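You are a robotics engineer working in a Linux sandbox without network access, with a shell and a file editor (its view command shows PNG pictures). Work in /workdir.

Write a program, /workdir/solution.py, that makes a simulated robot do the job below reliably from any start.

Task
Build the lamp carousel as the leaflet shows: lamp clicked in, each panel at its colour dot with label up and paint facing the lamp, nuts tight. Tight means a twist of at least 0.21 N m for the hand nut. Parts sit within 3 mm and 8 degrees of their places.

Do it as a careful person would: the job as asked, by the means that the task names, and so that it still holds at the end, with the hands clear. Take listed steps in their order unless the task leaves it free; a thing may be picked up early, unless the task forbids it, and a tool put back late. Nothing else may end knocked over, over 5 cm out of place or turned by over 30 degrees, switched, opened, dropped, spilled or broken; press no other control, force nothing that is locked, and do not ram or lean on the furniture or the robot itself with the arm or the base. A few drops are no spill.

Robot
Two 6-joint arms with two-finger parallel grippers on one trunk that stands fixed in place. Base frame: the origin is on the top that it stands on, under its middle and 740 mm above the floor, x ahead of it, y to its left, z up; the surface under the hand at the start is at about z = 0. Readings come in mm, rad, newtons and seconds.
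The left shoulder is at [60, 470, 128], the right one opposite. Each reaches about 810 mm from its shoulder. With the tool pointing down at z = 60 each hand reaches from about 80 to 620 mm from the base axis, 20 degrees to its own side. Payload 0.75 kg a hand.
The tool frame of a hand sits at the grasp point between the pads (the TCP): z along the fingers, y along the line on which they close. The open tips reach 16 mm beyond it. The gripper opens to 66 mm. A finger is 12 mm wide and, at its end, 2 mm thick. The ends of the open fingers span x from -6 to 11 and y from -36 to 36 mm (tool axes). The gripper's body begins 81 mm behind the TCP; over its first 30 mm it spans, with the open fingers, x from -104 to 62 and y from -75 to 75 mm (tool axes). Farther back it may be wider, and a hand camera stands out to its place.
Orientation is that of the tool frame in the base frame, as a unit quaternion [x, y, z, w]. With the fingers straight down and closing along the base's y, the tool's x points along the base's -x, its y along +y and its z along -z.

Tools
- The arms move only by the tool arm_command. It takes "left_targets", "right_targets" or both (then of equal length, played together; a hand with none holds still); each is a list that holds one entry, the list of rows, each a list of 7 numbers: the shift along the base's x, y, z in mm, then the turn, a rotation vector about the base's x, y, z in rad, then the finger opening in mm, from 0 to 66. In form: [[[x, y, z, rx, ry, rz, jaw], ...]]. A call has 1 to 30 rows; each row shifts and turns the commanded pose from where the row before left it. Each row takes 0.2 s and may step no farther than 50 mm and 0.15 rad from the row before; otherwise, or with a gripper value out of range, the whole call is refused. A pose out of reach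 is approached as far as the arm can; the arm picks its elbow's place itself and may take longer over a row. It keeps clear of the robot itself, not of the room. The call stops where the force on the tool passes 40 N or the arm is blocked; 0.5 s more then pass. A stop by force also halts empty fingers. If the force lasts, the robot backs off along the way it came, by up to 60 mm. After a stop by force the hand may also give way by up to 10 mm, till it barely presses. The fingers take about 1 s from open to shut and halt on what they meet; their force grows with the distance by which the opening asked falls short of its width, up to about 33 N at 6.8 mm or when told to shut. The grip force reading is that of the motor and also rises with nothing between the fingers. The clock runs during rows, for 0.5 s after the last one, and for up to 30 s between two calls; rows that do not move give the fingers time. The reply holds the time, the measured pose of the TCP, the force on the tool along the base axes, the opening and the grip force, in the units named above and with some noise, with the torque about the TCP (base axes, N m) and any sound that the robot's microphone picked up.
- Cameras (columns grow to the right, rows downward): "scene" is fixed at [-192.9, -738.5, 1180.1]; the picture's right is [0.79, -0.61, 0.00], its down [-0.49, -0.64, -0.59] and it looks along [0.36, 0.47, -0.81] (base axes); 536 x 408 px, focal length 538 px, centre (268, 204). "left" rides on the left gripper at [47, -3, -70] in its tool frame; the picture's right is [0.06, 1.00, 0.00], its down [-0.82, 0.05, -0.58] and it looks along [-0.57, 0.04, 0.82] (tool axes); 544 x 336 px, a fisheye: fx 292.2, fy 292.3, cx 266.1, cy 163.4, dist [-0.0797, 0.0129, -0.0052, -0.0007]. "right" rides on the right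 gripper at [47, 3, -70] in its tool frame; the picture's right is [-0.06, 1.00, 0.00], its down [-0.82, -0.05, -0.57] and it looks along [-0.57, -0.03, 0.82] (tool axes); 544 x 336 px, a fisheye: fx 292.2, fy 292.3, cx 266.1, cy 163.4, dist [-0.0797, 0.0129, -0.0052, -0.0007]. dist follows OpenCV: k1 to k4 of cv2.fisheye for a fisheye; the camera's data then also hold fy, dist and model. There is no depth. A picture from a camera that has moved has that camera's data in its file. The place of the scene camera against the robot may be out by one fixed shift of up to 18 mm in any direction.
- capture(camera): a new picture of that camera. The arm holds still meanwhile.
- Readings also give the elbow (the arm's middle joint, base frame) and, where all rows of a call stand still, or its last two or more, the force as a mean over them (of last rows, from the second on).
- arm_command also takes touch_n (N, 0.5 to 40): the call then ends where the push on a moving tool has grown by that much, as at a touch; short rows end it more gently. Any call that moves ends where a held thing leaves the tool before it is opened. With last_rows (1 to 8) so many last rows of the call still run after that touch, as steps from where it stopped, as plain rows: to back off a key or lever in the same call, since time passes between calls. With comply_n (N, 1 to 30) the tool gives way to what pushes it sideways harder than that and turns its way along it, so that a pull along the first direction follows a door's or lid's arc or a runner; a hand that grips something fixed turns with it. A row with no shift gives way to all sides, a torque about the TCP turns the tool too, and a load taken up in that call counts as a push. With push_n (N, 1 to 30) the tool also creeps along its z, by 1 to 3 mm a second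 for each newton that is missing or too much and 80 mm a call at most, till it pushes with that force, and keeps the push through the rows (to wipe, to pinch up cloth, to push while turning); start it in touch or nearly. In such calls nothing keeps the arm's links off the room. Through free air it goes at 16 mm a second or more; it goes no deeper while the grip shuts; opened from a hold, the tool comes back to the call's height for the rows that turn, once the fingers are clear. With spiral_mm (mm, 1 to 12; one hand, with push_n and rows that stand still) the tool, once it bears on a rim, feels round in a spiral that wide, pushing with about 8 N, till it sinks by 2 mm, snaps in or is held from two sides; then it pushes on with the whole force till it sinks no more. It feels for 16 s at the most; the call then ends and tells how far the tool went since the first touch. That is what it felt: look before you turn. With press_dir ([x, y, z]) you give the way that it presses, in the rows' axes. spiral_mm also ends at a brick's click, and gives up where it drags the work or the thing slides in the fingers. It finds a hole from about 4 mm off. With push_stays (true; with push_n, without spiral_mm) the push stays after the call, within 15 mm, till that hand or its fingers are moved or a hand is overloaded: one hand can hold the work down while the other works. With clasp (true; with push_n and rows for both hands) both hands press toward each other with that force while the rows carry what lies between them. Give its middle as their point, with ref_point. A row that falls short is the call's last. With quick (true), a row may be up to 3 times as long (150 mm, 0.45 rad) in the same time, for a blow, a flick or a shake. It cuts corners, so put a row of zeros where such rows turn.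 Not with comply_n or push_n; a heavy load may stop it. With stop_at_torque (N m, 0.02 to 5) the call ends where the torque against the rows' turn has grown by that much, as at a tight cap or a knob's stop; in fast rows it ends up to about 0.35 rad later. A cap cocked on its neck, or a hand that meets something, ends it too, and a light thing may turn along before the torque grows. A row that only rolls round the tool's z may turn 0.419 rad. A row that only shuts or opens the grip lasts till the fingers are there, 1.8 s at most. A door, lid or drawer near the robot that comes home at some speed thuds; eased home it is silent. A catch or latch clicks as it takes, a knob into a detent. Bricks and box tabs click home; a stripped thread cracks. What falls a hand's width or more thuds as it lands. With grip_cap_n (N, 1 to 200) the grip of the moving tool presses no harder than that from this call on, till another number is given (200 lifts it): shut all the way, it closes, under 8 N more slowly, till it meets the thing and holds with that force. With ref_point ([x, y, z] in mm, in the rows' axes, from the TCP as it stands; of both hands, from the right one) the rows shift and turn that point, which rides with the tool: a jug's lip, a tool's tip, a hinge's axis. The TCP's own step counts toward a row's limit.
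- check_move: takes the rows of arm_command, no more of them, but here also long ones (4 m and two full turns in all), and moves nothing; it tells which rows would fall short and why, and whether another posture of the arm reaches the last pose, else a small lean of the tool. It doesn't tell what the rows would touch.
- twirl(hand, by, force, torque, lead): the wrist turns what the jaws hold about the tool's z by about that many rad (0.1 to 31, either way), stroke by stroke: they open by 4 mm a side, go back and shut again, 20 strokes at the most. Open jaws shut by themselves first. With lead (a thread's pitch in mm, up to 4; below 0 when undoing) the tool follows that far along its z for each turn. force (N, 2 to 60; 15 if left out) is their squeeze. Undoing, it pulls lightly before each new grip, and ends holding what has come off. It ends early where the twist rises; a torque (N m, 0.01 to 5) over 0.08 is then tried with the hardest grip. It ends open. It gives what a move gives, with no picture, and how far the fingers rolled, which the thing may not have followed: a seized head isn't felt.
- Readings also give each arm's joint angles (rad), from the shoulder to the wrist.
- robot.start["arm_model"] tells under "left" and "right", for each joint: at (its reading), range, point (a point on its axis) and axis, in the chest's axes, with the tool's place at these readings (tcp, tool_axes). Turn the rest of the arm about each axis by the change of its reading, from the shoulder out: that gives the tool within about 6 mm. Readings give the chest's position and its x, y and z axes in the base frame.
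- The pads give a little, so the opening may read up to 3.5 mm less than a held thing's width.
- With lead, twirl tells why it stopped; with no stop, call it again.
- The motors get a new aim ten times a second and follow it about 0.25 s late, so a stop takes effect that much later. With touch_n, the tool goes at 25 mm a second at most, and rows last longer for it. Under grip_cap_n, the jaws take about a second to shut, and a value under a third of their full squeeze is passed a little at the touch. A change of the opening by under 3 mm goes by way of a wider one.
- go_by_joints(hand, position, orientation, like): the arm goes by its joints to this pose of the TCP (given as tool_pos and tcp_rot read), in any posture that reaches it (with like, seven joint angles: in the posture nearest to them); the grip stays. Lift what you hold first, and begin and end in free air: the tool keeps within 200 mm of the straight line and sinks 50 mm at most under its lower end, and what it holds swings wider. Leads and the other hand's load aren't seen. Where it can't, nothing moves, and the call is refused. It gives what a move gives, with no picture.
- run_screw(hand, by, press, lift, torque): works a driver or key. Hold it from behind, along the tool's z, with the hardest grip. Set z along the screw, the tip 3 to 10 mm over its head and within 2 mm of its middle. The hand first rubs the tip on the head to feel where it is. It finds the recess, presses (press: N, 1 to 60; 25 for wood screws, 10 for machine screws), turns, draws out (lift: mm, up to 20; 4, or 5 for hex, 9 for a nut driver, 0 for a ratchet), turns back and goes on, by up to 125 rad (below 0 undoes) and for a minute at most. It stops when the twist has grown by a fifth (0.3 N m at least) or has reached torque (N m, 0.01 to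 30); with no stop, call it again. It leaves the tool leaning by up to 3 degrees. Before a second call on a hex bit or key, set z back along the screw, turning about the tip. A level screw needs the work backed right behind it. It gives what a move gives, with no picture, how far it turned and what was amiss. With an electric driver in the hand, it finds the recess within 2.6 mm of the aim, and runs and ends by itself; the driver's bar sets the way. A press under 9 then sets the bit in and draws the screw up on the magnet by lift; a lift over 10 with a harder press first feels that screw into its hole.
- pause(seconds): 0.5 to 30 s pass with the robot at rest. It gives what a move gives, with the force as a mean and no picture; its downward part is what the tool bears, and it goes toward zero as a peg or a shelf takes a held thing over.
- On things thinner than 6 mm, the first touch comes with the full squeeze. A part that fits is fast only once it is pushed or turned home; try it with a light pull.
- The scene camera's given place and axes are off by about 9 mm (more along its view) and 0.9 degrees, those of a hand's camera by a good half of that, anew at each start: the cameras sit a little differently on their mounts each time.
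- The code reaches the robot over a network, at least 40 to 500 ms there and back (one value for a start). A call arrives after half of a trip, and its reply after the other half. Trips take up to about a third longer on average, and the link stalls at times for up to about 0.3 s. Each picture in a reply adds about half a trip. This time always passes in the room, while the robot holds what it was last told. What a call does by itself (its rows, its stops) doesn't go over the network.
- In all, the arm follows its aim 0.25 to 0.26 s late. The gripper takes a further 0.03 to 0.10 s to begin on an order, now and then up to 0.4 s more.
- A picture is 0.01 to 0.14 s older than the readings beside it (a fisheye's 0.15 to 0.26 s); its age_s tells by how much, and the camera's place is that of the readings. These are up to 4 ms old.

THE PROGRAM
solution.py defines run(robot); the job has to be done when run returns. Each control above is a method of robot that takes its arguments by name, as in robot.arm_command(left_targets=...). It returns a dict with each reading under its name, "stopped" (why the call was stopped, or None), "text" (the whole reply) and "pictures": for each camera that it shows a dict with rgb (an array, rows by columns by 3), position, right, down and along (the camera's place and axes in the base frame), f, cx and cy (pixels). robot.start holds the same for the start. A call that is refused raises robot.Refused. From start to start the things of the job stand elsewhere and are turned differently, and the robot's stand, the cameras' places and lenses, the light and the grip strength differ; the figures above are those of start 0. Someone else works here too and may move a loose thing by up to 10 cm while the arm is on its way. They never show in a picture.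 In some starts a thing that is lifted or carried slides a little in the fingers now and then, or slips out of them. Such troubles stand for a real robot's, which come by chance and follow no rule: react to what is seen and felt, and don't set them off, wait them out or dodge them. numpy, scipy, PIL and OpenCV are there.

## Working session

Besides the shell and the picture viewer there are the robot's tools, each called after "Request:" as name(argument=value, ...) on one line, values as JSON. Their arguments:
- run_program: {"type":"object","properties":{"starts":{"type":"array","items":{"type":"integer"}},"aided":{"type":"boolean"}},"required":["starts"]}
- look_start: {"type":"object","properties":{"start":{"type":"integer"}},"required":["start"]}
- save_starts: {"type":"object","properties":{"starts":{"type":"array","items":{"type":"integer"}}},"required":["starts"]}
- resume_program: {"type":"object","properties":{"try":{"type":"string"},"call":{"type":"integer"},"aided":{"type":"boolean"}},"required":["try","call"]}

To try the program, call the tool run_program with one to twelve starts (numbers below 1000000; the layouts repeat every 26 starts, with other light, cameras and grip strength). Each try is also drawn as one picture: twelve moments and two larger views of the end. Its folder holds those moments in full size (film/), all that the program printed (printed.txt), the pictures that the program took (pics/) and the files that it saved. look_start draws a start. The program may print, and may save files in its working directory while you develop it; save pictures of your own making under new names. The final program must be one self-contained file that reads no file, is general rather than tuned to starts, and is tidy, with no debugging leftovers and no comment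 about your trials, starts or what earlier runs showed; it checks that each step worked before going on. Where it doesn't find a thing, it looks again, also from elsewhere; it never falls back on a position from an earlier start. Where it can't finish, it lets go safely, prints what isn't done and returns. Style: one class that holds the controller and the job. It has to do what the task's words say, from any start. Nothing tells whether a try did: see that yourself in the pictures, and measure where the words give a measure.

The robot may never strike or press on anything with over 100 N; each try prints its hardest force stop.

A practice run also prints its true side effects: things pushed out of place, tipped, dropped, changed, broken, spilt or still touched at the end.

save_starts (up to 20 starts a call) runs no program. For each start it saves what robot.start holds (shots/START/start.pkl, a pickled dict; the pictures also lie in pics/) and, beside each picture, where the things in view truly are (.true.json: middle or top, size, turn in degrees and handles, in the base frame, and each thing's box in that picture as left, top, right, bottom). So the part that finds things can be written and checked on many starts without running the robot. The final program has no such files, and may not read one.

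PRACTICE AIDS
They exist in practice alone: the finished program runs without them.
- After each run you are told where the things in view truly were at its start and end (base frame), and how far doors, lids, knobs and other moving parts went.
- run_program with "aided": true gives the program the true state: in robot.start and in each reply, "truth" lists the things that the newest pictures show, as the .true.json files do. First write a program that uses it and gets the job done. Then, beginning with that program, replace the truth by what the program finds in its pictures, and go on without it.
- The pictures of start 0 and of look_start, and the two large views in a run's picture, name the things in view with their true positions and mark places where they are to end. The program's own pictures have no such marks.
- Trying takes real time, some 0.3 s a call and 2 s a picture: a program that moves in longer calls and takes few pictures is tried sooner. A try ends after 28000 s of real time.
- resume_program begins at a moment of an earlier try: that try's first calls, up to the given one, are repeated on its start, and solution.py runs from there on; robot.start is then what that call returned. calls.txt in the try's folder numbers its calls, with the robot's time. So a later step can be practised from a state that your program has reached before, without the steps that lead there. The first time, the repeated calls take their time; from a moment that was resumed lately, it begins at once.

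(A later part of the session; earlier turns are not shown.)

```bash
cd /workdir; ls; wc -l src/*; cat tmp/j.py; cat tmp/mk.sh; cat tools/ed.py
```

```text
bak
pics
runs
shots
solution.py
src
start0
tmp
tools
   284 src/a_geom.py
   223 src/b_vision.py
   260 src/c_parts.py
   403 src/d_core.py
   421 src/e_hands.py
   222 src/f_survey.py
   279 src/g_fallen.py
   192 src/g_job.py
   127 src/x_dev.py
  2411 total
def run(robot):
    dev_run(robot, lambda b: b.work())
cd /workdir; cat tmp/common.py tmp/j.py > tmp/job.py; python3 tools/build.py tmp/job.py; python3 -c "import ast;ast.parse(open('solution.py').read())"; date
A,B,C,D,E_,F,G,XD=['/workdir/src/'+f for f in 'a_geom.py b_vision.py c_parts.py d_core.py e_hands.py f_survey.py g_job.py x_dev.py'.split()]
def sub(path,a,b,n=1):
    s=open(path).read(); assert s.count(a)==n,(path,a,s.count(a)); open(path,'w').write(s.replace(a,b))
def between(path,a,b,new):
    s=open(path).read(); assert s.count(a)==1,(path,a,s.count(a)); i=s.index(a); j=s.index(b,i) if b else len(s); open(path,'w').write(s[:i]+new+s[j:])
GF='/workdir/src/g_fallen.py'
```

```bash
cd /workdir; head -c 29000 src/e_hands.py
```

```text
    # ------------------------------------------------------------ choosing grips and views

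    def other(self, arm):
        return self.right if arm is self.left else self.left

    def merit(self, arm, tools, rise, opening, solids):
        """How comfortable each tool pose is, also when drawn back or raised; below zero it is of no use."""
        flat = tools.reshape(-1, 4, 4)
        joints, margin = self.joints_for(arm, np.array([flat, flat @ shift(0, 0, -HOVER), shift(0, 0, rise) @ flat]))
        margin, room = margin.min(0), np.zeros(len(flat))
        room[(margin > 0) & (steepness(flat) > 0)] = 12
        for postures in joints:
            good = np.flatnonzero(room > 1.5)
            if len(good):
                room[good] = np.minimum(room[good], self.room(arm, postures[good], solids, opening))
        out = np.sqrt(np.clip(margin / 30, 0, 1)) * (abs(room) / 12) ** 0.7 * (1 - 0.03 * joints[0, :, 5] ** 2) * (1 - 0.1 * joints[0, :, 3] ** 2)
        for side, tool in self.misfits:
            out *= 1 - 0.8 * (side == arm.name) * np.exp(-(((flat - tool)[:, :3] * (2, 2, 2, 0.015)) ** 2).sum((1, 2)))
        return np.where(room > 1.5, out, -1).reshape(tools.shape[:-2])

    def seat_merit(self, arm, thing, seat, options=None):
        """The merit of each of these grips, or of the usual ones, for each turn of a part that sits in a seat."""
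        hold = HOLDS[thing.kind]
        options = hold.grips if options is None else options
        tools = self.frame(seat.parent) @ seat.local @ hold.turns[:, None] @ options @ shift(0, 0, -seat.slack)
        merit = self.merit(arm, tools, seat.gates[0] + 8, min(hold.opening, hold.width + 10), self.solids((thing, self.left, self.right)))
        return merit * np.exp(-(np.arccos(np.clip(-options[:, 2, 2], -1, 1)) / seat.lean) ** 2)

    def plan(self, thing, seat, stops=(), least=0.25):
        """The next move that brings a part to a seat, by way of one of the stops if need be."""
        hold = HOLDS[thing.kind]
        upright = hold.grips[:, 2, 2] ** 2 * np.where(hold.grips[:, 2, 0] > 0.01, 0.9, 1)

        def merits(place):
            return [self.seat_merit(arm, thing, place) for arm in self.arms.values()]

        def lifting(frame, place):
            return merits(seat_on(None, frame, place.gates[0] + 10, slack=place.slack))

        def hop(start, end, place):
            moves = []
            for arm, here, there in zip(self.arms.values(), start, end):
                merit = np.maximum(here.max(0), 0) * np.maximum(there.max(0), 0) * upright
                best = merit.argmax()
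                moves.append(Record(merit=merit[best], arm=arm, hold=hold, grip=hold.turns[here[:, best].argmax()] @ hold.grips[best], seat=place))
            return max(moves, key=lambda move: move.merit)

        start, end = lifting(self.frame(thing), thing.seat), merits(seat)
        moves = [hop(start, end, seat)]
        for stop in stops if moves[0].merit < least else ():
            middle = lifting(self.frame(stop.parent) @ stop.local, stop)
            moves.append(hop(start, middle, stop))
            moves[-1].merit = 0.6 * min(moves[-1].merit, hop(middle, end, seat).merit)
        return max(moves, key=lambda move: move.merit)

    def destination(self, move, seats):
        """The seat that a part in the hand can go to with the grip as it truly is, the first one for choice, or None."""
        thing, usual, grip = move.arm.held, HOLDS[move.arm.held.kind], inverse(move.arm.held.local)
        if length(apply(grip, PINCH) - apply(move.grip, PINCH)) < 7 and length(grip[2, :3] - move.grip[2, :3]) < 0.15:
            if move.seat:
                return move.seat
            grip = move.grip
        if move.hold.width != usual.width or apply(grip, PINCH)[2] < apply(usual.grips[0], PINCH)[2] - 25:
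            return None
        merits = [self.seat_merit(move.arm, thing, seat, grip[None]).max() * (0.4 if k else 1) for k, seat in enumerate(seats)]
        return seats[np.argmax(merits)] if max(merits) > 1e-3 else None

    def expected_news(self, arm, thing, camera, solids):
        """What a picture from this camera pose would tell about a thing."""
        edges, frame = self.visible_edges(thing, camera, solids), inverse(camera) @ self.frame(thing)
        edges = edges[in_view(arm.window, project(arm.window.lens, apply(frame, edges[:, :3])))]
        if len(edges) < 15:
            return np.zeros((6, 6))
        _, normals, slope = edge_geometry(arm.window, edges, frame)
        return edge_news(slope, normals, np.full(len(edges), 0.5), np.zeros(len(edges)))[0]

    def viewpoints(self, arm, point, solids, near=140, far=280):
        """Tool poses in free air from which the camera has a point in view, the nearest first."""
        yaw, lean, off, aside, distance = self.rng.uniform((-np.pi, -0.2, 0.25, -0.2, near), (np.pi, 1.1, 0.65, 0.2, far), (500, 5)).T
        target = arm.camera.local[:3, 3] + distance[:, None] * unit(np.c_[-np.sin(off), aside, np.cos(off)])
        tools = pose(place=point) @ pointing(yaw, lean) @ pose(place=-target)
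        joints, margin = self.joints_for(arm, tools)
        good = np.flatnonzero((margin > 8) & (abs(joints[:, 5]) < 2.2) & (abs(joints[:, 3]) < 1.6))
        good = good[self.room(arm, joints[good], solids, 66) > 24] if len(good) else good
        return tools[good[np.argsort(distance[good])]]

    def watch(self, arm, thing, anchor, room_for=()):
        """Takes a hand to where its camera tells most about the foot of a thing against another one."""
        frame, prior = self.frame(thing), self.doubt(thing, anchor) + np.diag(np.repeat([1, 0.01], 3) ** 2)
        tools = self.viewpoints(arm, frame[:3, 3], self.solids((arm,)) + list(room_for))
        tools = tools[np.unique((np.linspace(0, 1, 24, endpoint=False) ** 1.5 * len(tools)).astype(int))[:len(tools)]]
        hiding = [self.solids((arm, each), cameras=True) for each in (thing, anchor)]
        carry, costs = adjoint(self.relative(anchor, thing)), []
        for tool in tools:
            own, frames = (self.expected_news(arm, each, tool @ arm.camera.local, solids) for each, solids in zip((thing, anchor), hiding))
            vague = np.diag(np.repeat([3, 0.02], 3) ** -2.0)
            noise = np.linalg.inv(own + 1e-4 * vague) + carry @ np.linalg.inv(frames + vague) @ carry.T
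            left = prior - prior @ np.linalg.solve(prior + noise, prior)
            costs.append(np.diag(left) @ (1, 1, 0.3, 900, 900, 900 * (len(HOLDS[thing.kind].turns) < 24)))
        return any(self.visit(arm, tool) for tool in tools[np.argsort(costs)[:4]])

    def visit(self, arm, tool):
        """Takes a hand to a viewpoint and gets empty fingers out of the picture. Tells whether there was a way."""
        arrived = self.travel(arm, tool, optional=True)
        if arrived and arm.held is None and arm.jaw < 60:
            self.set_jaw(arm, 66)
        return arrived

    def park(self, arm):
        """Takes a hand back towards its own shoulder, high above the work."""
        side = np.sign(SHOULDER[arm.name][1])
        tool = shift(250, side * 370, 290) @ pointing(-side * 0.5, 0)
        if length(self.frame(arm)[:3, 3] - tool[:3, 3]) > 20:
            self.travel(arm, tool)

    # ------------------------------------------------------------ taking and putting

    def servo(self, arm, goal, point, look, near, turn_within):
        """Moves and looks until a hand is near the pose that goal() gives, best of all at one point of its tool frame."""
        for step in range(5):
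            tool = goal()
            miss = length((apply(tool, point) - apply(self.frame(arm), point)) * (1, 1, 0.4))
            if miss > 20 or step < 3 and length(to_twist(inverse(self.frame(arm)) @ tool)[3:]) > turn_within:
                self.travel(arm, tool)
            elif step and miss < near:
                return
            self.settle(arm, apply(tool, point), point, near / 2, 2)
            look()

    def locate(self, arm, thing):
        """Finds a thing in a new picture. It may have been shifted a little, or what it stands in may have."""
        shot = self.snap(arm)
        if thing.seat.slack or thing is self.other(arm).held:
            found = self.see(shot, thing, 0.45, tumbled(thing.kind, 4, 0.04))
        elif thing.parent is None:
            found = self.see(shot, thing, 0.5, SHIFTED + (thing.kind == "nut") * spread(0, 0, 0, 0, 0, 0.25))
        else:
            under, found = self.see(shot, thing.parent, 0.45, SHIFTED), self.see(shot, thing, 0.45)
            if not under and found is False:
                self.loosen(thing.parent, SHIFTED)
                found = self.see(shot, thing, 0.6)
            found = found or under
        if not found:
            raise RuntimeError(f"the {thing.name} isn't where it was")

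    def approach(self, thing, move):
        """Brings the open fingers round a thing, or as far round a fallen one as the table lets them."""
        arm, blocked = move.arm, thing.seat.slack > 0 and thing.parent is None
        arm.hold, arm.jaw = move.hold, float(move.hold.opening)
        self.servo(arm, lambda: self.frame(thing) @ move.grip @ shift(0, 0, -HOVER), PINCH, lambda: self.locate(arm, thing), 8, 1.5 * DEG)
        for back, within in ((22, 3), (thing.seat.slack + 1, 0.8)) if blocked else ((22, 3), (7, 2), (0, 0.8)):
            self.settle(arm, apply(self.frame(thing) @ move.grip, PINCH - back * Z), PINCH, within, 4)
        if blocked:
            self.slide(arm, apply(self.frame(thing) @ move.grip, PINCH) - apply(self.frame(arm), PINCH), PINCH, 4, False)

    def shut_on(self, arm, thing, force):
        self.set_jaw(arm, 0, force)
        if not self.feels(arm):
            raise RuntimeError(f"the fingers missed the {thing.name}")

    def take(self, thing, move):
        self.approach(thing, move)
        self.shut_on(move.arm, thing, move.hold.force)
        self.grasped(move.arm, thing)
        self.settle(move.arm, apply(self.frame(move.arm), PINCH) + (thing.seat.gates[0] + 12) * Z, PINCH, 2, 2)
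        self.check_load(move.arm, self.snap(move.arm))

    @staticmethod
    def feels(arm):
        return max(arm.hold.width - 5, 0.8) < arm.opening < arm.hold.width + 3

    def grasped(self, arm, thing):
        """The fingers have centred a part between them, and turned it to lie along their pads."""
        arm.held, self.unseen, thin = thing, 0, arm.hold.width < 5
        self.attach(thing, arm)
        pinch, across = apply(inverse(thing.local), PINCH), thing.local[1, :3]
        middle = pinch * (0, thin, 1) + 85 * unit(pinch * (1, 1, 0)) * (thing.kind == "ring")
        self.loosen(thing, self.play(arm, 0.6, 1.5, 0.012, 0.03) + (thing.kind == "nut") * spread(1, 1, 1, 0, 0, 0.1))
        axes = [Z] + [np.cross(Z, X if thin else unit(middle * (1, 1, 0)))] * (thin or thing.kind == "ring")
        slopes = np.array([np.r_[across, np.cross(middle, across)]] + [np.r_[0, 0, 0, np.cross(axis, across)] for axis in axes])
        miss = np.array([apply(thing.local, middle)[1]] + [axis @ across for axis in axes])
        self.constrain(thing, arm, np.linalg.lstsq(slopes, -miss, rcond=None)[0], slopes, [0.25] + [0.003 if thin else 0.012] * len(axes))

    @staticmethod
    def play(arm, along, across, pitch, roll):
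        """Doubt about a held part: shifts along and across the pads, and turns within them and against them."""
        about, loose = adjoint(inverse(arm.held.local) @ pose(place=PINCH)), 0.15 if arm.hold.width < 5 else 1
        return about @ spread(along, loose * across, along, loose * roll, pitch, loose * roll) @ about.T

    def check_load(self, arm, shot):
        """Finds the part that a hand holds in a picture; it may have slid or swung."""
        if not self.feels(arm):
            raise RuntimeError(f"the {arm.held.name} has slipped out")
        self.loosen(arm.held, self.play(arm, 0.15, 0.1, 0.002, 0.001))
        for least, slack in ((0.45, (3, 0.7, 0.05, 0.01)), (0.5, (4, 0.7, 0.25, 0.01)), (0.6, (4, 3, 0.1, 0.1))):
            found = self.see(shot, arm.held, least, self.play(arm, *slack))
            if found is not False:
                break
        self.unseen = 0 if found else self.unseen + (found is False)
        if self.unseen: self.note("UNSEEN", self.unseen, arm.held.name)
        if self.unseen > 3:
            raise RuntimeError(f"the {arm.held.name} doesn't show in the hand")

    def look_over(self, arm, seat, lookers):
        """Finds a held part and what it is to go on in new pictures."""
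        for looker in lookers:
            shot = self.snap(looker)
            if seat.parent is not None and self.see(shot, seat.parent, 0.45, SHIFTED) is False:
                raise RuntimeError(f"the {seat.parent.name} isn't where it was")
            if seat.parent is not None and arm.held.kind == "nut":
                self.see(shot, *self.named("ring"))
            self.check_load(arm, shot)

    def put(self, arm, seat):
        """Lets the part in a hand down into a seat while the other hand watches. Returns its pose there."""
        thing, helper = arm.held, self.other(arm)
        local = seat.local @ HOLDS[thing.kind].turns[self.seat_merit(arm, thing, seat, inverse(thing.local)[None]).argmax()]

        def goal(height):
            return self.frame(seat.parent) @ shift(0, 0, height) @ local @ inverse(thing.local)

        def aim(gate, views):
            for view in range(views):
                if view == 0 or np.linalg.eigvalsh(self.doubt(thing, seat.parent)[:2, :2])[-1] > 0.5 ** 2:
                    self.watch(helper, thing, seat.parent, placed(goal(0), SWEEP if thing.kind == "nut" else hand_solids(arm.opening)))
                    self.look_over(arm, seat, [helper])
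            self.servo(arm, lambda: goal(gate + 5), thing.local[:3, 3], lambda: self.look_over(arm, seat, (arm, helper)), 2.5, DEG)

        self.travel(arm, goal(seat.gates[0] + 13))
        self.look_over(arm, seat, [arm])
        if seat.parent is None:
            self.lower(arm, local, seat, 12, 0)
            return local
        for gate, end in zip(seat.gates, [height + 8 for height in seat.gates[1:]] + [0]):
            for attempt, feeler in enumerate(FEELERS):
                aim(gate, 2 if attempt == 0 else int(attempt % 3 == 2))
                aimed = local @ shift(*feeler, 0)
                self.settle(arm, apply(self.frame(seat.parent) @ aimed, (gate + 3) * Z), thing.local[:3, 3], 0.45)
                passed = self.lower(arm, aimed, seat, gate, end)
                if self.bites(arm) if thing.kind == "nut" else passed and (end or self.is_down(arm, aimed, seat)):
                    break
                self.loosen(thing, self.play(arm, 0.7, 0.2, 0.01, 0.003))
                self.slide(arm, (gate + 6 - self.height_over(thing, seat)) * Z, thing.local[:3, 3], free=False)
            else:
                raise RuntimeError(f"the {thing.name} doesn't go in")
        return local

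    def height_over(self, thing, seat):
        return (inverse(seat.local) @ self.relative(thing, seat.parent))[2, 3]

    def lower(self, arm, local, seat, gate, end):
        """Lets a part down past a gate, in steps so short that it only leans where it catches. Tells whether it got down."""
        thing = arm.held
        for height in [level for level in (gate - 3, gate - 8, gate - 17, gate - 45, gate - 85) if level > end + 2] + [end]:
            lever = 0.7 * (gate - height) * Z
            point = apply(thing.local, lever)
            for _ in range(2):
                self.slide(arm, apply(self.frame(seat.parent) @ local, lever + height * Z) - apply(self.frame(arm), point), point, 6, False)
                self.note("lower", height, to_twist(inverse(local) @ self.relative(thing, seat.parent)) * np.repeat([1, 1 / DEG], 3), self.reply[arm.name + "_contact_force"])
                if self.height_over(thing, seat) < height + {0: seat.near, gate - 3: 5}.get(height, 3):
                    break
            else:
                return False
        return True

    def is_down(self, arm, local, seat):
        """Looks whether a part has truly gone down, and not just slid up in the fingers, and helps it on."""
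        for _ in range(3):
            self.loosen(arm.held, self.play(arm, 0.7, 0.2, 0.005, 0.003))
            self.look_over(arm, seat, (arm, self.other(arm)))
            self.note("down?", to_twist(inverse(local) @ self.relative(arm.held, seat.parent)) * np.repeat([1, 1 / DEG], 3))
            if self.height_over(arm.held, seat) < seat.near:
                return True
            if not self.lower(arm, local, seat, 0, 0):
                break
        return False

    def release(self, arm, seat, local):
        """Lets go of a part. A panel is first held loosely until it has come to rest."""
        thing = arm.held
        if thing.kind == "panel":
            self.set_jaw(arm, LOOSELY)
            self.send(arm, [arm.command] * 6, free=False)
        self.set_jaw(arm, min(arm.hold.opening, arm.hold.width + 10))
        arm.held, thing.seat = None, seat
        self.assume(thing, seat.parent, local, (0.6, 0.6, 0.6, 0.01, 0.02, 0.015) if seat.parent else (2, 2, 0.02, 1e-4, 1e-4, 0.2 if thing.kind == "nut" else 0.03))
        self.slide(arm, -35 * self.frame(arm)[:3, 2], PINCH)

    def leans(self, panel):
        """Tells whether a panel leans in its slot, from pictures that show it nearly edge-on."""
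        slot, scores = self.frame(self.base) @ panel.seat.local, np.zeros(len(STANCES))
        edges = apply(slot, lattice([0], (-25, 25), (60, 90, 118)))

        def liking(eye):
            way = unit(apply(inverse(slot), eye) - 80 * Z)
            return 0.15 * (way[0] > 0) - 2 * abs(abs(way[0]) - 0.3) - abs(way[2] - 0.55) - hidden(eye, edges, solids).mean()

        def suppose(stance):
            self.assume(panel, self.base, panel.seat.local @ stance, (0.4, 0.6, 0.3, 0.003, 0.003, 0.008))

        for _ in range(4):
            solids = self.solids((panel, self.left, self.right), cameras=True)
            shot = self.look_at(apply(slot, 55 * Z), 170, 280, liking)
            for k, stance in enumerate(STANCES if self.see(shot, self.base, 0.45) else ()):
                suppose(stance)
                if found := self.match(shot, panel):
                    scores[k] += (found.fits - 0.5) @ found.edges[:, 2] / 120 - 0.2 * found.surprise
            self.note("STANCE", panel.name, scores.round(1), "way", unit(apply(inverse(slot), self.camera_of(shot)[:3, 3]) - 80 * Z))
            if scores.max() > max(np.median(scores) + 10, 0):
                break
        suppose(STANCES[scores.argmax()])
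        self.real(panel)
        return scores[0] <= max(4, *scores[1:])

    def stand_upright(self, panel):
        """Nudges a panel that leans with loosely closed fingers, until it stands upright."""
        for _ in range(4):
            if not self.leans(panel):
                return
            move = self.plan(panel, panel.seat)
            self.note("STRAIGHTEN", panel.name, move.arm.name, round(move.merit, 3), "lean", round(np.arccos(-move.grip[2, 2] * 0.99999) / DEG))
            if move.merit <= 0:
                break
            self.park(self.other(move.arm))
            self.approach(panel, move)
            self.set_jaw(move.arm, LOOSELY)
            self.settle(move.arm, apply(self.frame(self.base) @ panel.seat.local @ move.grip, PINCH), PINCH, 0.8)
            move.arm.held = panel
            self.release(move.arm, panel.seat, panel.seat.local)
        print(f"The {panel.name} may still lean in its slot.")

    # ------------------------------------------------------------ screwing

    def roll(self, arm, angle, down=0.0, lead=0.0):
        """Turns a hand about its own axis while it goes down and its joints' aims change by lead. Returns the wrist's twist."""
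        start, shares = chain(arm.name, solve_joints(arm.name, arm.command)[0] + lead)[-1], np.linspace(0, 1, 2 + int(abs(angle) / 0.144))[1:]
        self.send(arm, start @ shift(0, 0, down * shares) @ spin(2, angle * shares), free=False)
        self.note("roll", round(angle, 2), "T", self.reply[arm.name + "_torque"], "F", self.reply[arm.name + "_contact_force"], "w", arm.opening, "lag6", round(solve_joints(arm.name, arm.command)[0][5] - arm.joints[5], 3), "nut in tool", [apply(self.relative(each, arm), 11 * Z).round(1) for each in self.named("nut") if length(self.relative(each, arm)[:3, 3]) < 50])
        return -arm.command[:3, 2] @ self.reply[arm.name + "_torque"]

    def wrist_range(self, arm, limit):
        """The angles between which a hand that stands over the carousel can roll freely."""
        angles, now = np.linspace(-limit - 0.2, limit + 0.2, 25), np.clip(arm.joints[5], -limit, limit)
        room = self.room(arm, arm.joints + np.outer(angles - arm.joints[5], np.eye(6)[5]), self.solids((arm, arm.held, *self.family(self.base))))
        ends = angles[(room < 8) | (abs(angles) > limit + 0.1)]
        return max(ends[ends < now], default=now - 0.2) + 0.2, min(ends[ends > now], default=now + 0.2) - 0.2

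    def bites(self, arm):
        """Gives a nut that rests on its rod a first turn, and tries with a light pull whether the thread holds it."""
        arm.held.turned = min(2.6, self.wrist_range(arm, 2.75)[1] - arm.joints[5])
        self.roll(arm, arm.held.turned, 2.5)
        pressing, height = arm.command, self.frame(arm)[2, 3]
        self.slide(arm, 5 * Z, PINCH, free=False)
        self.note("PULL", round(self.frame(arm)[2, 3] - height, 1), self.reply[arm.name + "_contact_force"])
        if self.frame(arm)[2, 3] < height + 0.7:
            self.send(arm, [pressing @ shift(0, 0, -2.5)], free=False)
            return True
        self.roll(arm, -arm.held.turned)
        return False

    def regrip(self, arm, nut, wrist, force):
        """Lets go of a nut on its rod, turns the wrist back to an angle and grips the nut again."""
        self.set_jaw(arm, 38)
        self.roll(arm, wrist - arm.joints[5], 0, nut.eased)
        nut.eased = 0
        self.loosen(nut, spread(0, 0, 0.2, 0, 0, 0.15))
        self.locate(arm, nut)
        for _ in range(2):
            miss = apply(self.frame(nut), (11 + 7 * length(self.frame(arm)[:2, 2])) * Z) - apply(self.frame(arm), SPINDLE)
            if length(miss * (1, 1, 0.8)) > 1.8:
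                self.slide(arm, miss, SPINDLE)
        self.shut_on(arm, nut, force)

    def turn_nut(self, arm, nut, angle):
        """Turns a nut with the big joints at ease, so that they give way to any side. Returns the twist."""
        lead = (solve_joints(arm.name, arm.command)[0] - arm.joints - trailing(arm.name, arm.joints)[0]) * (1, 1, 1, 0, 0, 0)
        twist = self.roll(arm, angle, LEAD * angle * (nut.turned < RUN_DOWN), -lead)
        nut.eased += lead
        nut.turned += angle
        nut.local = nut.local @ spin(2, -angle)
        nut.local[2, 3] = THREAD_START - LEAD * min(nut.turned, RUN_DOWN)
        return twist

    def tighten(self, arm, nut, limit, twists):
        """Turns a nut on in short steps, but not so far that it works out of the fingers. Tells whether it is tight."""
        start = self.relative(nut, arm)[:2, 3]
        while arm.joints[5] < limit and length(self.relative(nut, arm)[:2, 3] - start) < 2.5 and arm.opening > arm.hold.width - 0.7:
            twists.append(self.turn_nut(arm, nut, 0.25) - np.median(self.idling))
            self.note("TWISTS", np.round(twists, 2), "grip", self.reply[arm.name + "_gripper_force"])
            if twists[-1] > 1.6 * TIGHT or sum(np.array(twists) > 1.1 * TIGHT) > 3:
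                return True
        return False

    def screw_down(self, nut, move):
        """Runs a nut down with a light grip, then turns it on in short steps with the hardest one until it is tight."""
        arm = move.arm
        self.park(self.other(arm))
        if length(self.relative(nut, arm)[:3, 3]) > 40:
            merit = self.seat_merit(arm, nut, seat_on(None, self.frame(nut), 2), move.grip[None])
            move.grip = HOLDS["nut"].turns[merit.argmax()] @ move.grip
            self.approach(nut, move)
        (low, high), nut.eased = self.wrist_range(arm, 2.15), 0
        if high - low < 1:
            raise RuntimeError("the hand has no room to turn the nut")
        while nut.turned < RUN_DOWN - 0.5:
            angle = min(high - low, RUN_DOWN - 0.3 - nut.turned)
            self.regrip(arm, nut, np.clip(-angle / 2, low, high - angle), 20)
            self.idling.append(self.turn_nut(arm, nut, angle))
        twists = [0]
        for _ in range(6):
            self.regrip(arm, nut, np.clip(-1.2, low, high - 1), 200)
            if self.tighten(arm, nut, high, twists):
                break
        self.set_jaw(arm, 38)
        self.slide(arm, -35 * self.frame(arm)[:3, 2], PINCH)
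        if max(twists) < 1.1 * TIGHT:
            raise RuntimeError("the nut doesn't get tight")
        self.loosen(nut, spread(0, 0, 0.2, 0, 0, 0.2))
        self.locate(arm, nut)
        self.real(nut)
```

```bash
cd /workdir; tail -c +29001 src/e_hands.py
```

```text
(no output)
```

```bash
cd /workdir; cat src/d_core.py
```

```text
class Builder:
    """Keeps track of the arms and the parts, moves the arms, and does the job."""

    def __init__(self, robot):
        self.robot, self.rng = robot, np.random.default_rng(0)
        self.cov, self.things, self.arms = np.zeros((0, 0)), [], {}
        self.walls, self.base, self.stand, self.move, self.reply = UNSEEN_WALLS, None, None, None, robot.start
        self.clicked, self.fell_at, self.unseen, self.idling, self.misfits, self.to_do = False, None, 0, [], [], list(STEPS)
        for side in SHOULDER:
            tool = self.tool_reading(robot.start, side)
            joints = solve_joints(side, tool)[0]
            arm = self.arms[side] = Record(
                kind="hand", name=side, index=self.new_states(ARM_SIGMA), errors=np.zeros(24), joints=joints, command=tool,
                in_step=False, lag=np.zeros(6), opening=robot.start[side + "_width"], jaw=66.0, held=None, hold=None, mat=MAT,
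                mount=inverse(tool) @ self.camera_reading(robot.start["pictures"][side]))
            arm.camera = Record(kind="camera", parent=arm, local=arm.mount, index=self.new_states(MOUNT_SIGMA))
        self.left, self.right = self.arms.values()

    # ------------------------------------------------------------ what is believed

    def new_states(self, sigma):
        count = len(self.cov)
        self.cov = np.pad(self.cov, (0, len(sigma)))
        self.cov[count:, count:] = np.diag(np.square(sigma))
        return slice(count, len(self.cov))

    def add(self, kind, local, sigma, parent=None, name=None):
        thing = Record(kind=kind, name=name or kind, parent=parent, local=local, index=self.new_states(sigma))
        self.things.append(thing)
        return thing

    def assume(self, thing, parent, local, sigma):
        """Forgets what was known of a thing's pose and gives it a new one."""
        thing.parent, thing.local = parent, local
        self.cov[thing.index] = self.cov[:, thing.index] = 0
        self.loosen(thing, spread(*sigma))

    def loosen(self, thing, doubt):
        self.cov[thing.index, thing.index] += doubt

    def attach(self, thing, parent):
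        """Lets a thing ride with another one from now on."""
        frame, slopes = self.frame(thing), self.relative_slopes(thing, parent)
        thing.parent, thing.local = parent, inverse(self.frame(parent)) @ frame
        self.cov[thing.index] = slopes @ self.cov
        self.cov[:, thing.index] = self.cov @ slopes.T

    def frame(self, thing):
        if thing is None:
            return np.eye(4)
        if thing.kind == "hand":
            return chain(thing.name, thing.joints, thing.errors)[-1]
        return self.frame(thing.parent) @ thing.local

    def relative(self, thing, other):
        return inverse(self.frame(other)) @ self.frame(thing)

    def slopes(self, thing):
        """How each error in the filter twists a thing, in the robot's base frame."""
        if thing is None:
            return np.zeros((6, len(self.cov)))
        if thing.kind == "hand":
            frames, out = chain(thing.name, thing.joints, thing.errors), self.slopes(None)
            out[:, thing.index] = np.hstack([adjoint(frames[0]), joint_twists(frames), adjoint(frames[2])[:, :3],
                                             adjoint(frames[3])[:, :3], adjoint(frames[7])])
            return out
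        out = self.slopes(thing.parent)
        out[:, thing.index] += adjoint(self.frame(thing))
        return out

    def relative_slopes(self, thing, other):
        return adjoint(inverse(self.frame(thing))) @ (self.slopes(thing) - self.slopes(other))

    def doubt(self, thing, other):
        """The covariance of a thing's pose against another's, in the thing's axes."""
        slopes = self.relative_slopes(thing, other)
        out = slopes @ self.cov @ slopes.T
        return (out + out.T) / 2 + np.diag(np.repeat([0.1, 0.001], 3) ** 2)

    def correct(self, thing, other, twist, news):
        """Takes in a finding, with information news, that has moved a thing by this twist against another."""
        prior, goal = self.doubt(thing, other), self.relative(thing, other) @ from_twist(twist)
        gain = np.linalg.solve(prior, self.relative_slopes(thing, other) @ self.cov).T
        for share in (1, 0.7):
            change = gain @ to_twist(inverse(self.relative(thing, other)) @ goal) * share
            for arm in self.arms.values():
                arm.errors = arm.errors + change[arm.index]
            for each in self.things + [self.left.camera, self.right.camera]:
                each.local = each.local @ from_twist(change[each.index])
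            if length(twist[3:]) < 0.01:
                break
        self.cov -= gain @ (prior - np.linalg.inv(np.linalg.inv(prior) + news)) @ gain.T
        self.cov = (self.cov + self.cov.T) / 2

    def constrain(self, thing, other, twist, slopes, sigma):
        """Takes in that these measures of a thing's twist against another should come out as those of the twist given."""
        weighted = np.atleast_2d(slopes) / np.reshape(sigma, (-1, 1))
        news = weighted.T @ weighted
        self.correct(thing, other, np.linalg.solve(np.linalg.inv(self.doubt(thing, other)) + news, news @ twist), news)

    def solids(self, skip=(), cameras=False):
        """Everything that takes up room, in the base frame; for cameras, everything that hides something."""
        out = [] if cameras else ROBOT_SOLIDS + self.walls
        for thing in self.things:
            if not any(thing is each for each in skip):
                out += placed(self.frame(thing), SOLIDS[thing.kind])
        for arm in self.arms.values():
            if not any(arm is each for each in skip):
                frames = chain(arm.name, arm.joints, arm.errors)
                out += placed(frames[7], hand_solids(arm.opening) + finger_solids(arm.opening)) + placed(frames[3], [drum(48, -40, 340)])
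        return out

    # ------------------------------------------------------------ seeing

    @staticmethod
    def camera_reading(picture):
        axes = np.array([picture["right"], picture["down"], picture["along"]]).T
        return pose(Rotation.from_matrix(axes).as_matrix(), picture["position"])

    def snap(self, arm):
        """A picture from a hand's camera, with the fingers masked."""
        picture = self.robot.capture(camera=arm.name)["pictures"][arm.name]
        arm.joints = solve_joints(arm.name, self.camera_reading(picture) @ inverse(arm.mount))[0]
        return self.prepare(arm, picture)

    def prepare(self, arm, picture):
        arm.mat = mat_colour(picture["rgb"], arm.mat)
        shot = develop(picture, arm.mat)
        shot.arm, shot.joints = arm, [each.joints for each in self.arms.values()]
        if arm.held is None and arm.opening > 15:
            self.see(shot, arm, 0.6)
        shot.free &= ~self.finger_mask(shot, arm.opening)
        if arm.opening > 60:
            arm.window = Record(lens=picture, free=shot.free)
        return shot

    def finger_mask(self, shot, opening):
        mask, back = np.zeros(shot.free.shape, np.uint8), inverse(shot.arm.camera.local)
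        for side in (-1, 1):
            corners = np.array([(-28, 7.2, -55), (-11.3, 2.5, -9.5), (-2, 0, 16), (7.8, 0, 16), (7.8, 1.9, 16), (13.4, 14.1, -12), (17.5, 23.3, -33)])
            outline = project(shot.lens, apply(back, (corners + opening / 2 * Y) * (1, side, 1)))
            border = shot.lens["cx"] + side * 400
            cv2.fillPoly(mask, [np.round(np.vstack([outline, (border, outline[-1, 1] - 28), (border, 500)])).astype(np.int32)], 1)
        return cv2.dilate(mask, np.ones((9, 9), np.uint8)) > 0

    def visible_edges(self, thing, camera, others):
        """The edges of a thing that a camera at this pose would have in its line of sight."""
        frame = self.frame(thing)
        eye = apply(inverse(frame), camera[:3, 3])
        edges = EDGES[thing.kind](eye)
        own = hidden(eye, edges[:, :3], SOLIDS[thing.kind], -2.2)
        return edges[~(own | hidden(camera[:3, 3], apply(frame, edges[:, :3]), others, 0.8))]

    def match(self, shot, thing, slack=0):
        """The best match of a thing's edges in a picture, or None if too little of it is in view."""
        camera = shot.arm.camera
        frame, prior = self.relative(thing, camera), self.doubt(thing, camera) + slack
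        if thing.kind == "hand":
            edges = finger_edges(thing.opening)
        else:
            edges = self.visible_edges(thing, self.frame(camera), self.solids((thing, shot.arm), cameras=True))
        edges = edges[in_view(shot, project(shot.lens, apply(frame, edges[:, :3])))]
        if len(edges) < 12:
            return None
        tries = [fine_match(shot, edges, frame, prior, twist, (3, 2, 2)) for twist in rough_matches(shot, edges, frame, prior, self.rng)]
        best = max(tries, key=lambda found: found.score)
        best.edges = edges
        return best

    def see(self, shot, thing, least=0.5, slack=None):
        """Corrects the filter by a thing in a picture, allowing for the slack if it fits much better so.

        Tells whether it was found, or None if too little of it is in view.
        """
        found = self.match(shot, thing)
        if found is None:
            return None
        if slack is not None and (found.share < 0.7 or found.surprise > 14):
            wider = self.match(shot, thing, slack)
            if wider.share > least + 0.05 and wider.surprise < 16 and wider.score > found.score + 7:
                self.loosen(thing, slack)
                found = wider
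        if found.share < least or found.surprise > 30:
            return False if len(found.edges) > 25 else None
        self.correct(thing, shot.arm.camera, found.twist, found.news)
        return True

    # ------------------------------------------------------------ moving

    @staticmethod
    def tool_reading(reply, side):
        return pose(Rotation.from_quat(reply[side + "_tcp_rot"]).as_matrix(), reply[side + "_tool_pos"])

    def read(self, reply):
        self.reply = reply
        self.clicked |= any(sound in str(reply.get("heard")) for sound in ("snap", "click"))
        for arm in self.arms.values():
            arm.opening = reply[arm.name + "_width"]
            self.set_joints(arm, solve_joints(arm.name, self.tool_reading(reply, arm.name))[0])

    def set_joints(self, arm, joints):
        """The farther an arm has moved, the less is known of its remaining error."""
        travel, arm.joints = length((joints - arm.joints) * (1.5, 1.5, 1, 1, 1, 0.4)), joints
        if travel > 0.004:
            keep, drift = np.exp(-0.02 - travel / 0.6), slice(arm.index.start + DRIFT.start, arm.index.stop)
            arm.errors[DRIFT] *= keep
            self.cov[drift] *= keep
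            self.cov[:, drift] *= keep
            self.cov[drift, drift] += np.diag(ARM_SIGMA[DRIFT] ** 2) * (1 - keep ** 2)

    def send(self, arm, commands, free=True, **options):
        """Commands a hand through these poses. In free air the outcome teaches how the joints lag."""
        rows = []
        for command in commands:
            last = rows[-1] if rows else arm.command
            twist = to_twist(inverse(last) @ within_reach(arm.name, command))
            count = 1 + int(max(length(twist[:3]) / 48, length(twist[3:]) / 0.145))
            rows += [last @ from_twist(twist * (k + 1) / count) for k in range(count)]
        for first in range(0, len(rows), 30):
            path, steps = [arm.command], []
            for row in rows[first:first + 30]:
                # The robot adds up rounded steps, so the same is done here.
                way = (row - path[-1])[:3, 3].round(1)
                turn = Rotation.from_matrix(row[:3, :3] @ path[-1][:3, :3].T).as_rotvec(degrees=True).round(2) * DEG
                path.append(pose(Rotation.from_rotvec(turn).as_matrix() @ path[-1][:3, :3], path[-1][:3, 3] + way))
                steps.append([*way.tolist(), *turn.tolist(), arm.jaw])
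            before, arm.command = arm.joints, path[-1]
            self.read(self.robot.arm_command(**{arm.name + "_targets": [steps]}, **options))
            if self.reply["stopped"] or any("out of reach" in key for key in self.reply):
                self.lose_commands()
                if arm.held and "left the tool" in str(self.reply["stopped"]):
                    self.lose(arm)
                raise RuntimeError(f"the {arm.name} arm stopped: {self.reply['stopped'] or 'out of reach'}")
            self.learn_lag(arm, before, solve_joints(arm.name, np.array(path))[0], np.array(steps)[:, 3:6].any(), free)

    def learn_lag(self, arm, joints, aims, turned, free):
        """Each joint trails its aim by its sag and its friction; what that doesn't explain is kept for the next short move."""
        sag, friction = trailing(arm.name, aims)
        arm.lag = arm.lag * (0 if turned else 0.83)
        for rest, width in zip(aims[1:] - sag[1:] - arm.lag, friction[1:]):
            joints = np.clip(joints, rest - width, rest + width)
        arm.lag += 0.6 * free * (joints - arm.joints)

    def lose_commands(self):
        """After a stop the robot's commands are the poses that it measured then, which are only roughly known."""
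        for arm in self.arms.values():
            arm.command, arm.in_step = chain(arm.name, arm.joints + 0.5 * trailing(arm.name, arm.joints)[0])[-1], False

    def regain_command(self, arm):
        """Gives the robot its command as a whole pose, so that it is known again. The hand has to be in free air."""
        try:
            self.read(self.robot.go_by_joints(hand=arm.name, position=arm.command[:3, 3].tolist(),
                                              orientation=Rotation.from_matrix(arm.command[:3, :3]).as_quat().tolist()))
        except self.robot.Refused:
            return
        arm.in_step = not self.reply["stopped"]

    def slide(self, arm, way, point=(0, 0, 0), pace=12.0, free=True):
        """Shifts a point of the tool frame along a straight line."""
        count = max(2, int(np.ceil(length(way) / pace)))
        self.trace(arm, np.outer(np.arange(1, count + 1) / count, way), point, free)

    def trace(self, arm, offsets, point, free):
        """Leads a point of the tool frame through these offsets, without turning, making up for the joints' friction."""
        command, joints, commands = arm.command, arm.joints, []
        for target in apply(self.frame(arm), point) + offsets:
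            frames = chain(arm.name, joints, arm.errors)
            place, twists = apply(frames[-1], point), joint_twists(frames)
            effect = twists[:3] + np.cross(twists[3:].T, place).T
            step, (sag, friction) = target - place, trailing(arm.name, joints)
            for _ in range(2):
                command = pose(place=step) @ command
                aims = solve_joints(arm.name, pose(place=np.vstack([np.zeros(3), 0.01 * np.eye(3)])) @ command)[0]
                rest, slope = aims[0] - sag - 0.83 * arm.lag - joints, (aims[1:] - aims[0]).T / 0.01
                step = np.zeros(3)
                for _ in range(60):
                    lead = rest + slope @ step
                    change = lead - np.clip(lead, -friction, friction)
                    miss = target - place - effect @ change
                    if miss @ miss < 0.1 ** 2:
                        break
                    step = np.clip(step + 0.7 * miss, -20, 20)
            command, joints = pose(place=step) @ command, joints + change
            commands.append(command)
        self.send(arm, commands + [command], free)

    def push(self, arm, way, pace=3.0):
        """Shifts only the command, so that the arm presses with about a newton for each mm that it can't follow."""
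        count = max(1, int(np.ceil(length(way) / pace)))
        self.send(arm, [pose(place=way * (k + 1) / count) @ arm.command for k in range(count)], free=False)

    def settle(self, arm, goal, point=(0, 0, 0), within=0.5, tries=5):
        """Brings a point of the tool frame to a place. The height counts less."""
        for _ in range(tries):
            miss = goal - apply(self.frame(arm), point)
            if length(miss * (1, 1, 0.3)) < within:
                break
            self.slide(arm, miss, point)

    def set_jaw(self, arm, jaw, force=200):
        arm.jaw = float(np.clip(jaw, 0, 66))
        self.send(arm, [arm.command], free=False, grip_cap_n=force)

    def joints_for(self, arm, tools):
        """The joint readings at which the hand truly has these poses, and how far from its limits the arm is then."""
        guess = tools
        for _ in range(3):
            joints = solve_joints(arm.name, guess)[0]
            guess = tools @ inverse(chain(arm.name, joints, arm.errors)[-1]) @ chain(arm.name, joints)[-1]
        joints, stretch = solve_joints(arm.name, guess)
        return joints, np.minimum(stretch - 4, 100 * np.minimum(joints - JOINT_LOW, JOINT_HIGH - joints).min(-1))

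    def room(self, arm, joints, solids, opening=None, load=None):
        """The least gap between a hand, with its forearm and the balls that it carries, and the solids."""
        opening = max(arm.jaw, arm.opening * bool(arm.held)) if opening is None else opening
        own = np.vstack([finger_balls(opening), balls(hand_solids(opening))] + ([] if load is None else [load]))
        frames = chain(arm.name, joints, arm.errors)
        centres = np.concatenate([apply(frames[7], own[:, :3]), apply(frames[3], np.outer((150, 200, 250, 300), Z))], -2)
        return clearance(centres, np.r_[own[:, 3], [45] * 4], solids)

    def travel(self, arm, tool, optional=False):
        """Takes a hand to a pose through free air, around whatever is in the way. Tells whether there was a way."""
        if not arm.in_step and self.room(arm, arm.joints, self.solids((arm, arm.held))) > 15:
            self.regain_command(arm)
        goal, margin = self.joints_for(arm, tool)
        path = self.route(arm, arm.joints, goal) if margin > -3 else None
        if path is None:
            if optional:
                return False
            self.misfits.append((arm.name, tool))
            raise RuntimeError(f"the {arm.name} arm has no free way")
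        steps = []
        for a, b in zip(path, path[1:]):
            fine = np.linspace(a, b, 60)
            tools = chain(arm.name, fine)[-1]
            turns = Rotation.from_matrix(tools[1:, :3, :3] @ np.swapaxes(tools[:-1, :3, :3], 1, 2)).magnitude()
            effort = np.r_[0, np.cumsum(np.maximum(length(np.diff(tools[:, :3, 3], axis=0)) / 30, turns / 0.1))] + np.arange(60) * 1e-6
            count = int(effort[-1]) + 3
            done = np.cumsum(np.minimum(1, (np.minimum(np.arange(count), np.arange(count)[::-1]) + 1) / 2.5))
            leg = np.interp(done / done[-1] * effort[-1], effort, np.linspace(0, 1, 60))[:, None] * (b - a) + a
            sag, friction = trailing(arm.name, leg)
            steps.append(leg + sag + friction * np.clip((b - a) / 0.004, -1, 1))
        self.send(arm, chain(arm.name, np.vstack(steps + [steps[-1][-1:]]))[-1])
        return True

    def route(self, arm, start, goal):
        """A chain of free straight legs in joint space, found by growing a tree of legs from each end."""
        solids = self.solids((arm, arm.held))
        load = balls(placed(arm.held.local, SOLIDS[arm.held.kind])) if arm.held else None
        ends, weights = np.array([start, goal]), np.array([550, 500, 400, 250, 250, 90])
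        end_tools, end_room = chain(arm.name, ends, arm.errors)[-1], self.room(arm, ends, solids, load=load)

        def free_share(a, b):
            """How much of a leg keeps the margin, which is narrower near the ends."""
            shares = np.linspace(0, 1, int(length((a - b) * weights) / 9) + 3)[1:]
            for part in np.array_split(shares, 1 + len(shares) // 16):
                joints = a + part[:, None] * (b - a)
                tools = chain(arm.name, joints, arm.errors)[-1]
                away = length((tools[:, None, :3, 3] - end_tools[:, :3, 3]) * (1, 1, 0.15))
                need = np.minimum(margin, (end_room - 1.5 + margin / 130 * away).min(1))
                clear = (self.room(arm, joints, solids, load=load) > need) & (steepness(tools) > -0.1)
                if not clear.all():
                    return max(part[clear.argmin()] - 2 * shares[0], 0)
            return 1

        def grow(tree, target):
            path = min(tree, key=lambda each: length((each[-1] - target) * weights))
            share = free_share(path[-1], target)
            if share > 0:
                path = path + [path[-1] + share * (target - path[-1])]
                tree.append(path)
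            return path, share

        def shortened(path):
            for k in range(len(path) - 2, 0, -1):
                if free_share(path[k - 1], path[k + 1]) == 1:
                    del path[k]
            return path

        for margin, count in ((22, 80), (12, 160), (6, 400)):
            if free_share(start, goal) == 1:
                return ends
            trees = [[start]], [[goal]]
            for k, target in enumerate(self.waypoints(arm, ends, count)):
                path = grow(trees[k % 2], target)[0]
                rest, share = grow(trees[1 - k % 2], path[-1])
                if share == 1:
                    path = shortened(shortened(path + rest[-2::-1]))
                    return path[::-1] if k % 2 else path
        return None

    def waypoints(self, arm, ends, count):
        """Postures to try on the way: above and behind each of the two ends in turn, then random ones."""
        lifts = [shift(0, 0, up) @ chain(arm.name, ends)[-1] @ shift(0, 0, -back) for up, back in ((30, 0), (70, 0), (120, 0), (0, 60), (170, 0))]
        share, size = np.clip(self.rng.uniform(-0.7, 1.7, (count, 1)), 0, 1), self.rng.uniform(0.2, 1, (count, 1))
        tools = chain(arm.name, ends[0] + share * (ends[1] - ends[0]))[-1]
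        inward = unit((SHOULDER[arm.name] - tools[:, :3, 3]) * (1, 1, 0))
        offsets = size * (self.rng.normal(size=(count, 3)) * 70 + 190 * Z + inward * self.rng.uniform(-40, 200, (count, 1)))
        joints = solve_joints(arm.name, np.vstack([*lifts, pose(place=offsets) @ tools]))[0]
        joints[-count:] += size * self.rng.normal(size=(count, 6)) * (0, 0, 0, 0.2, 0.25, 0.3)
        return np.clip(joints, np.maximum(JOINT_LOW, (-9, -9, 0.55, -9, -9, -9)), JOINT_HIGH)
```

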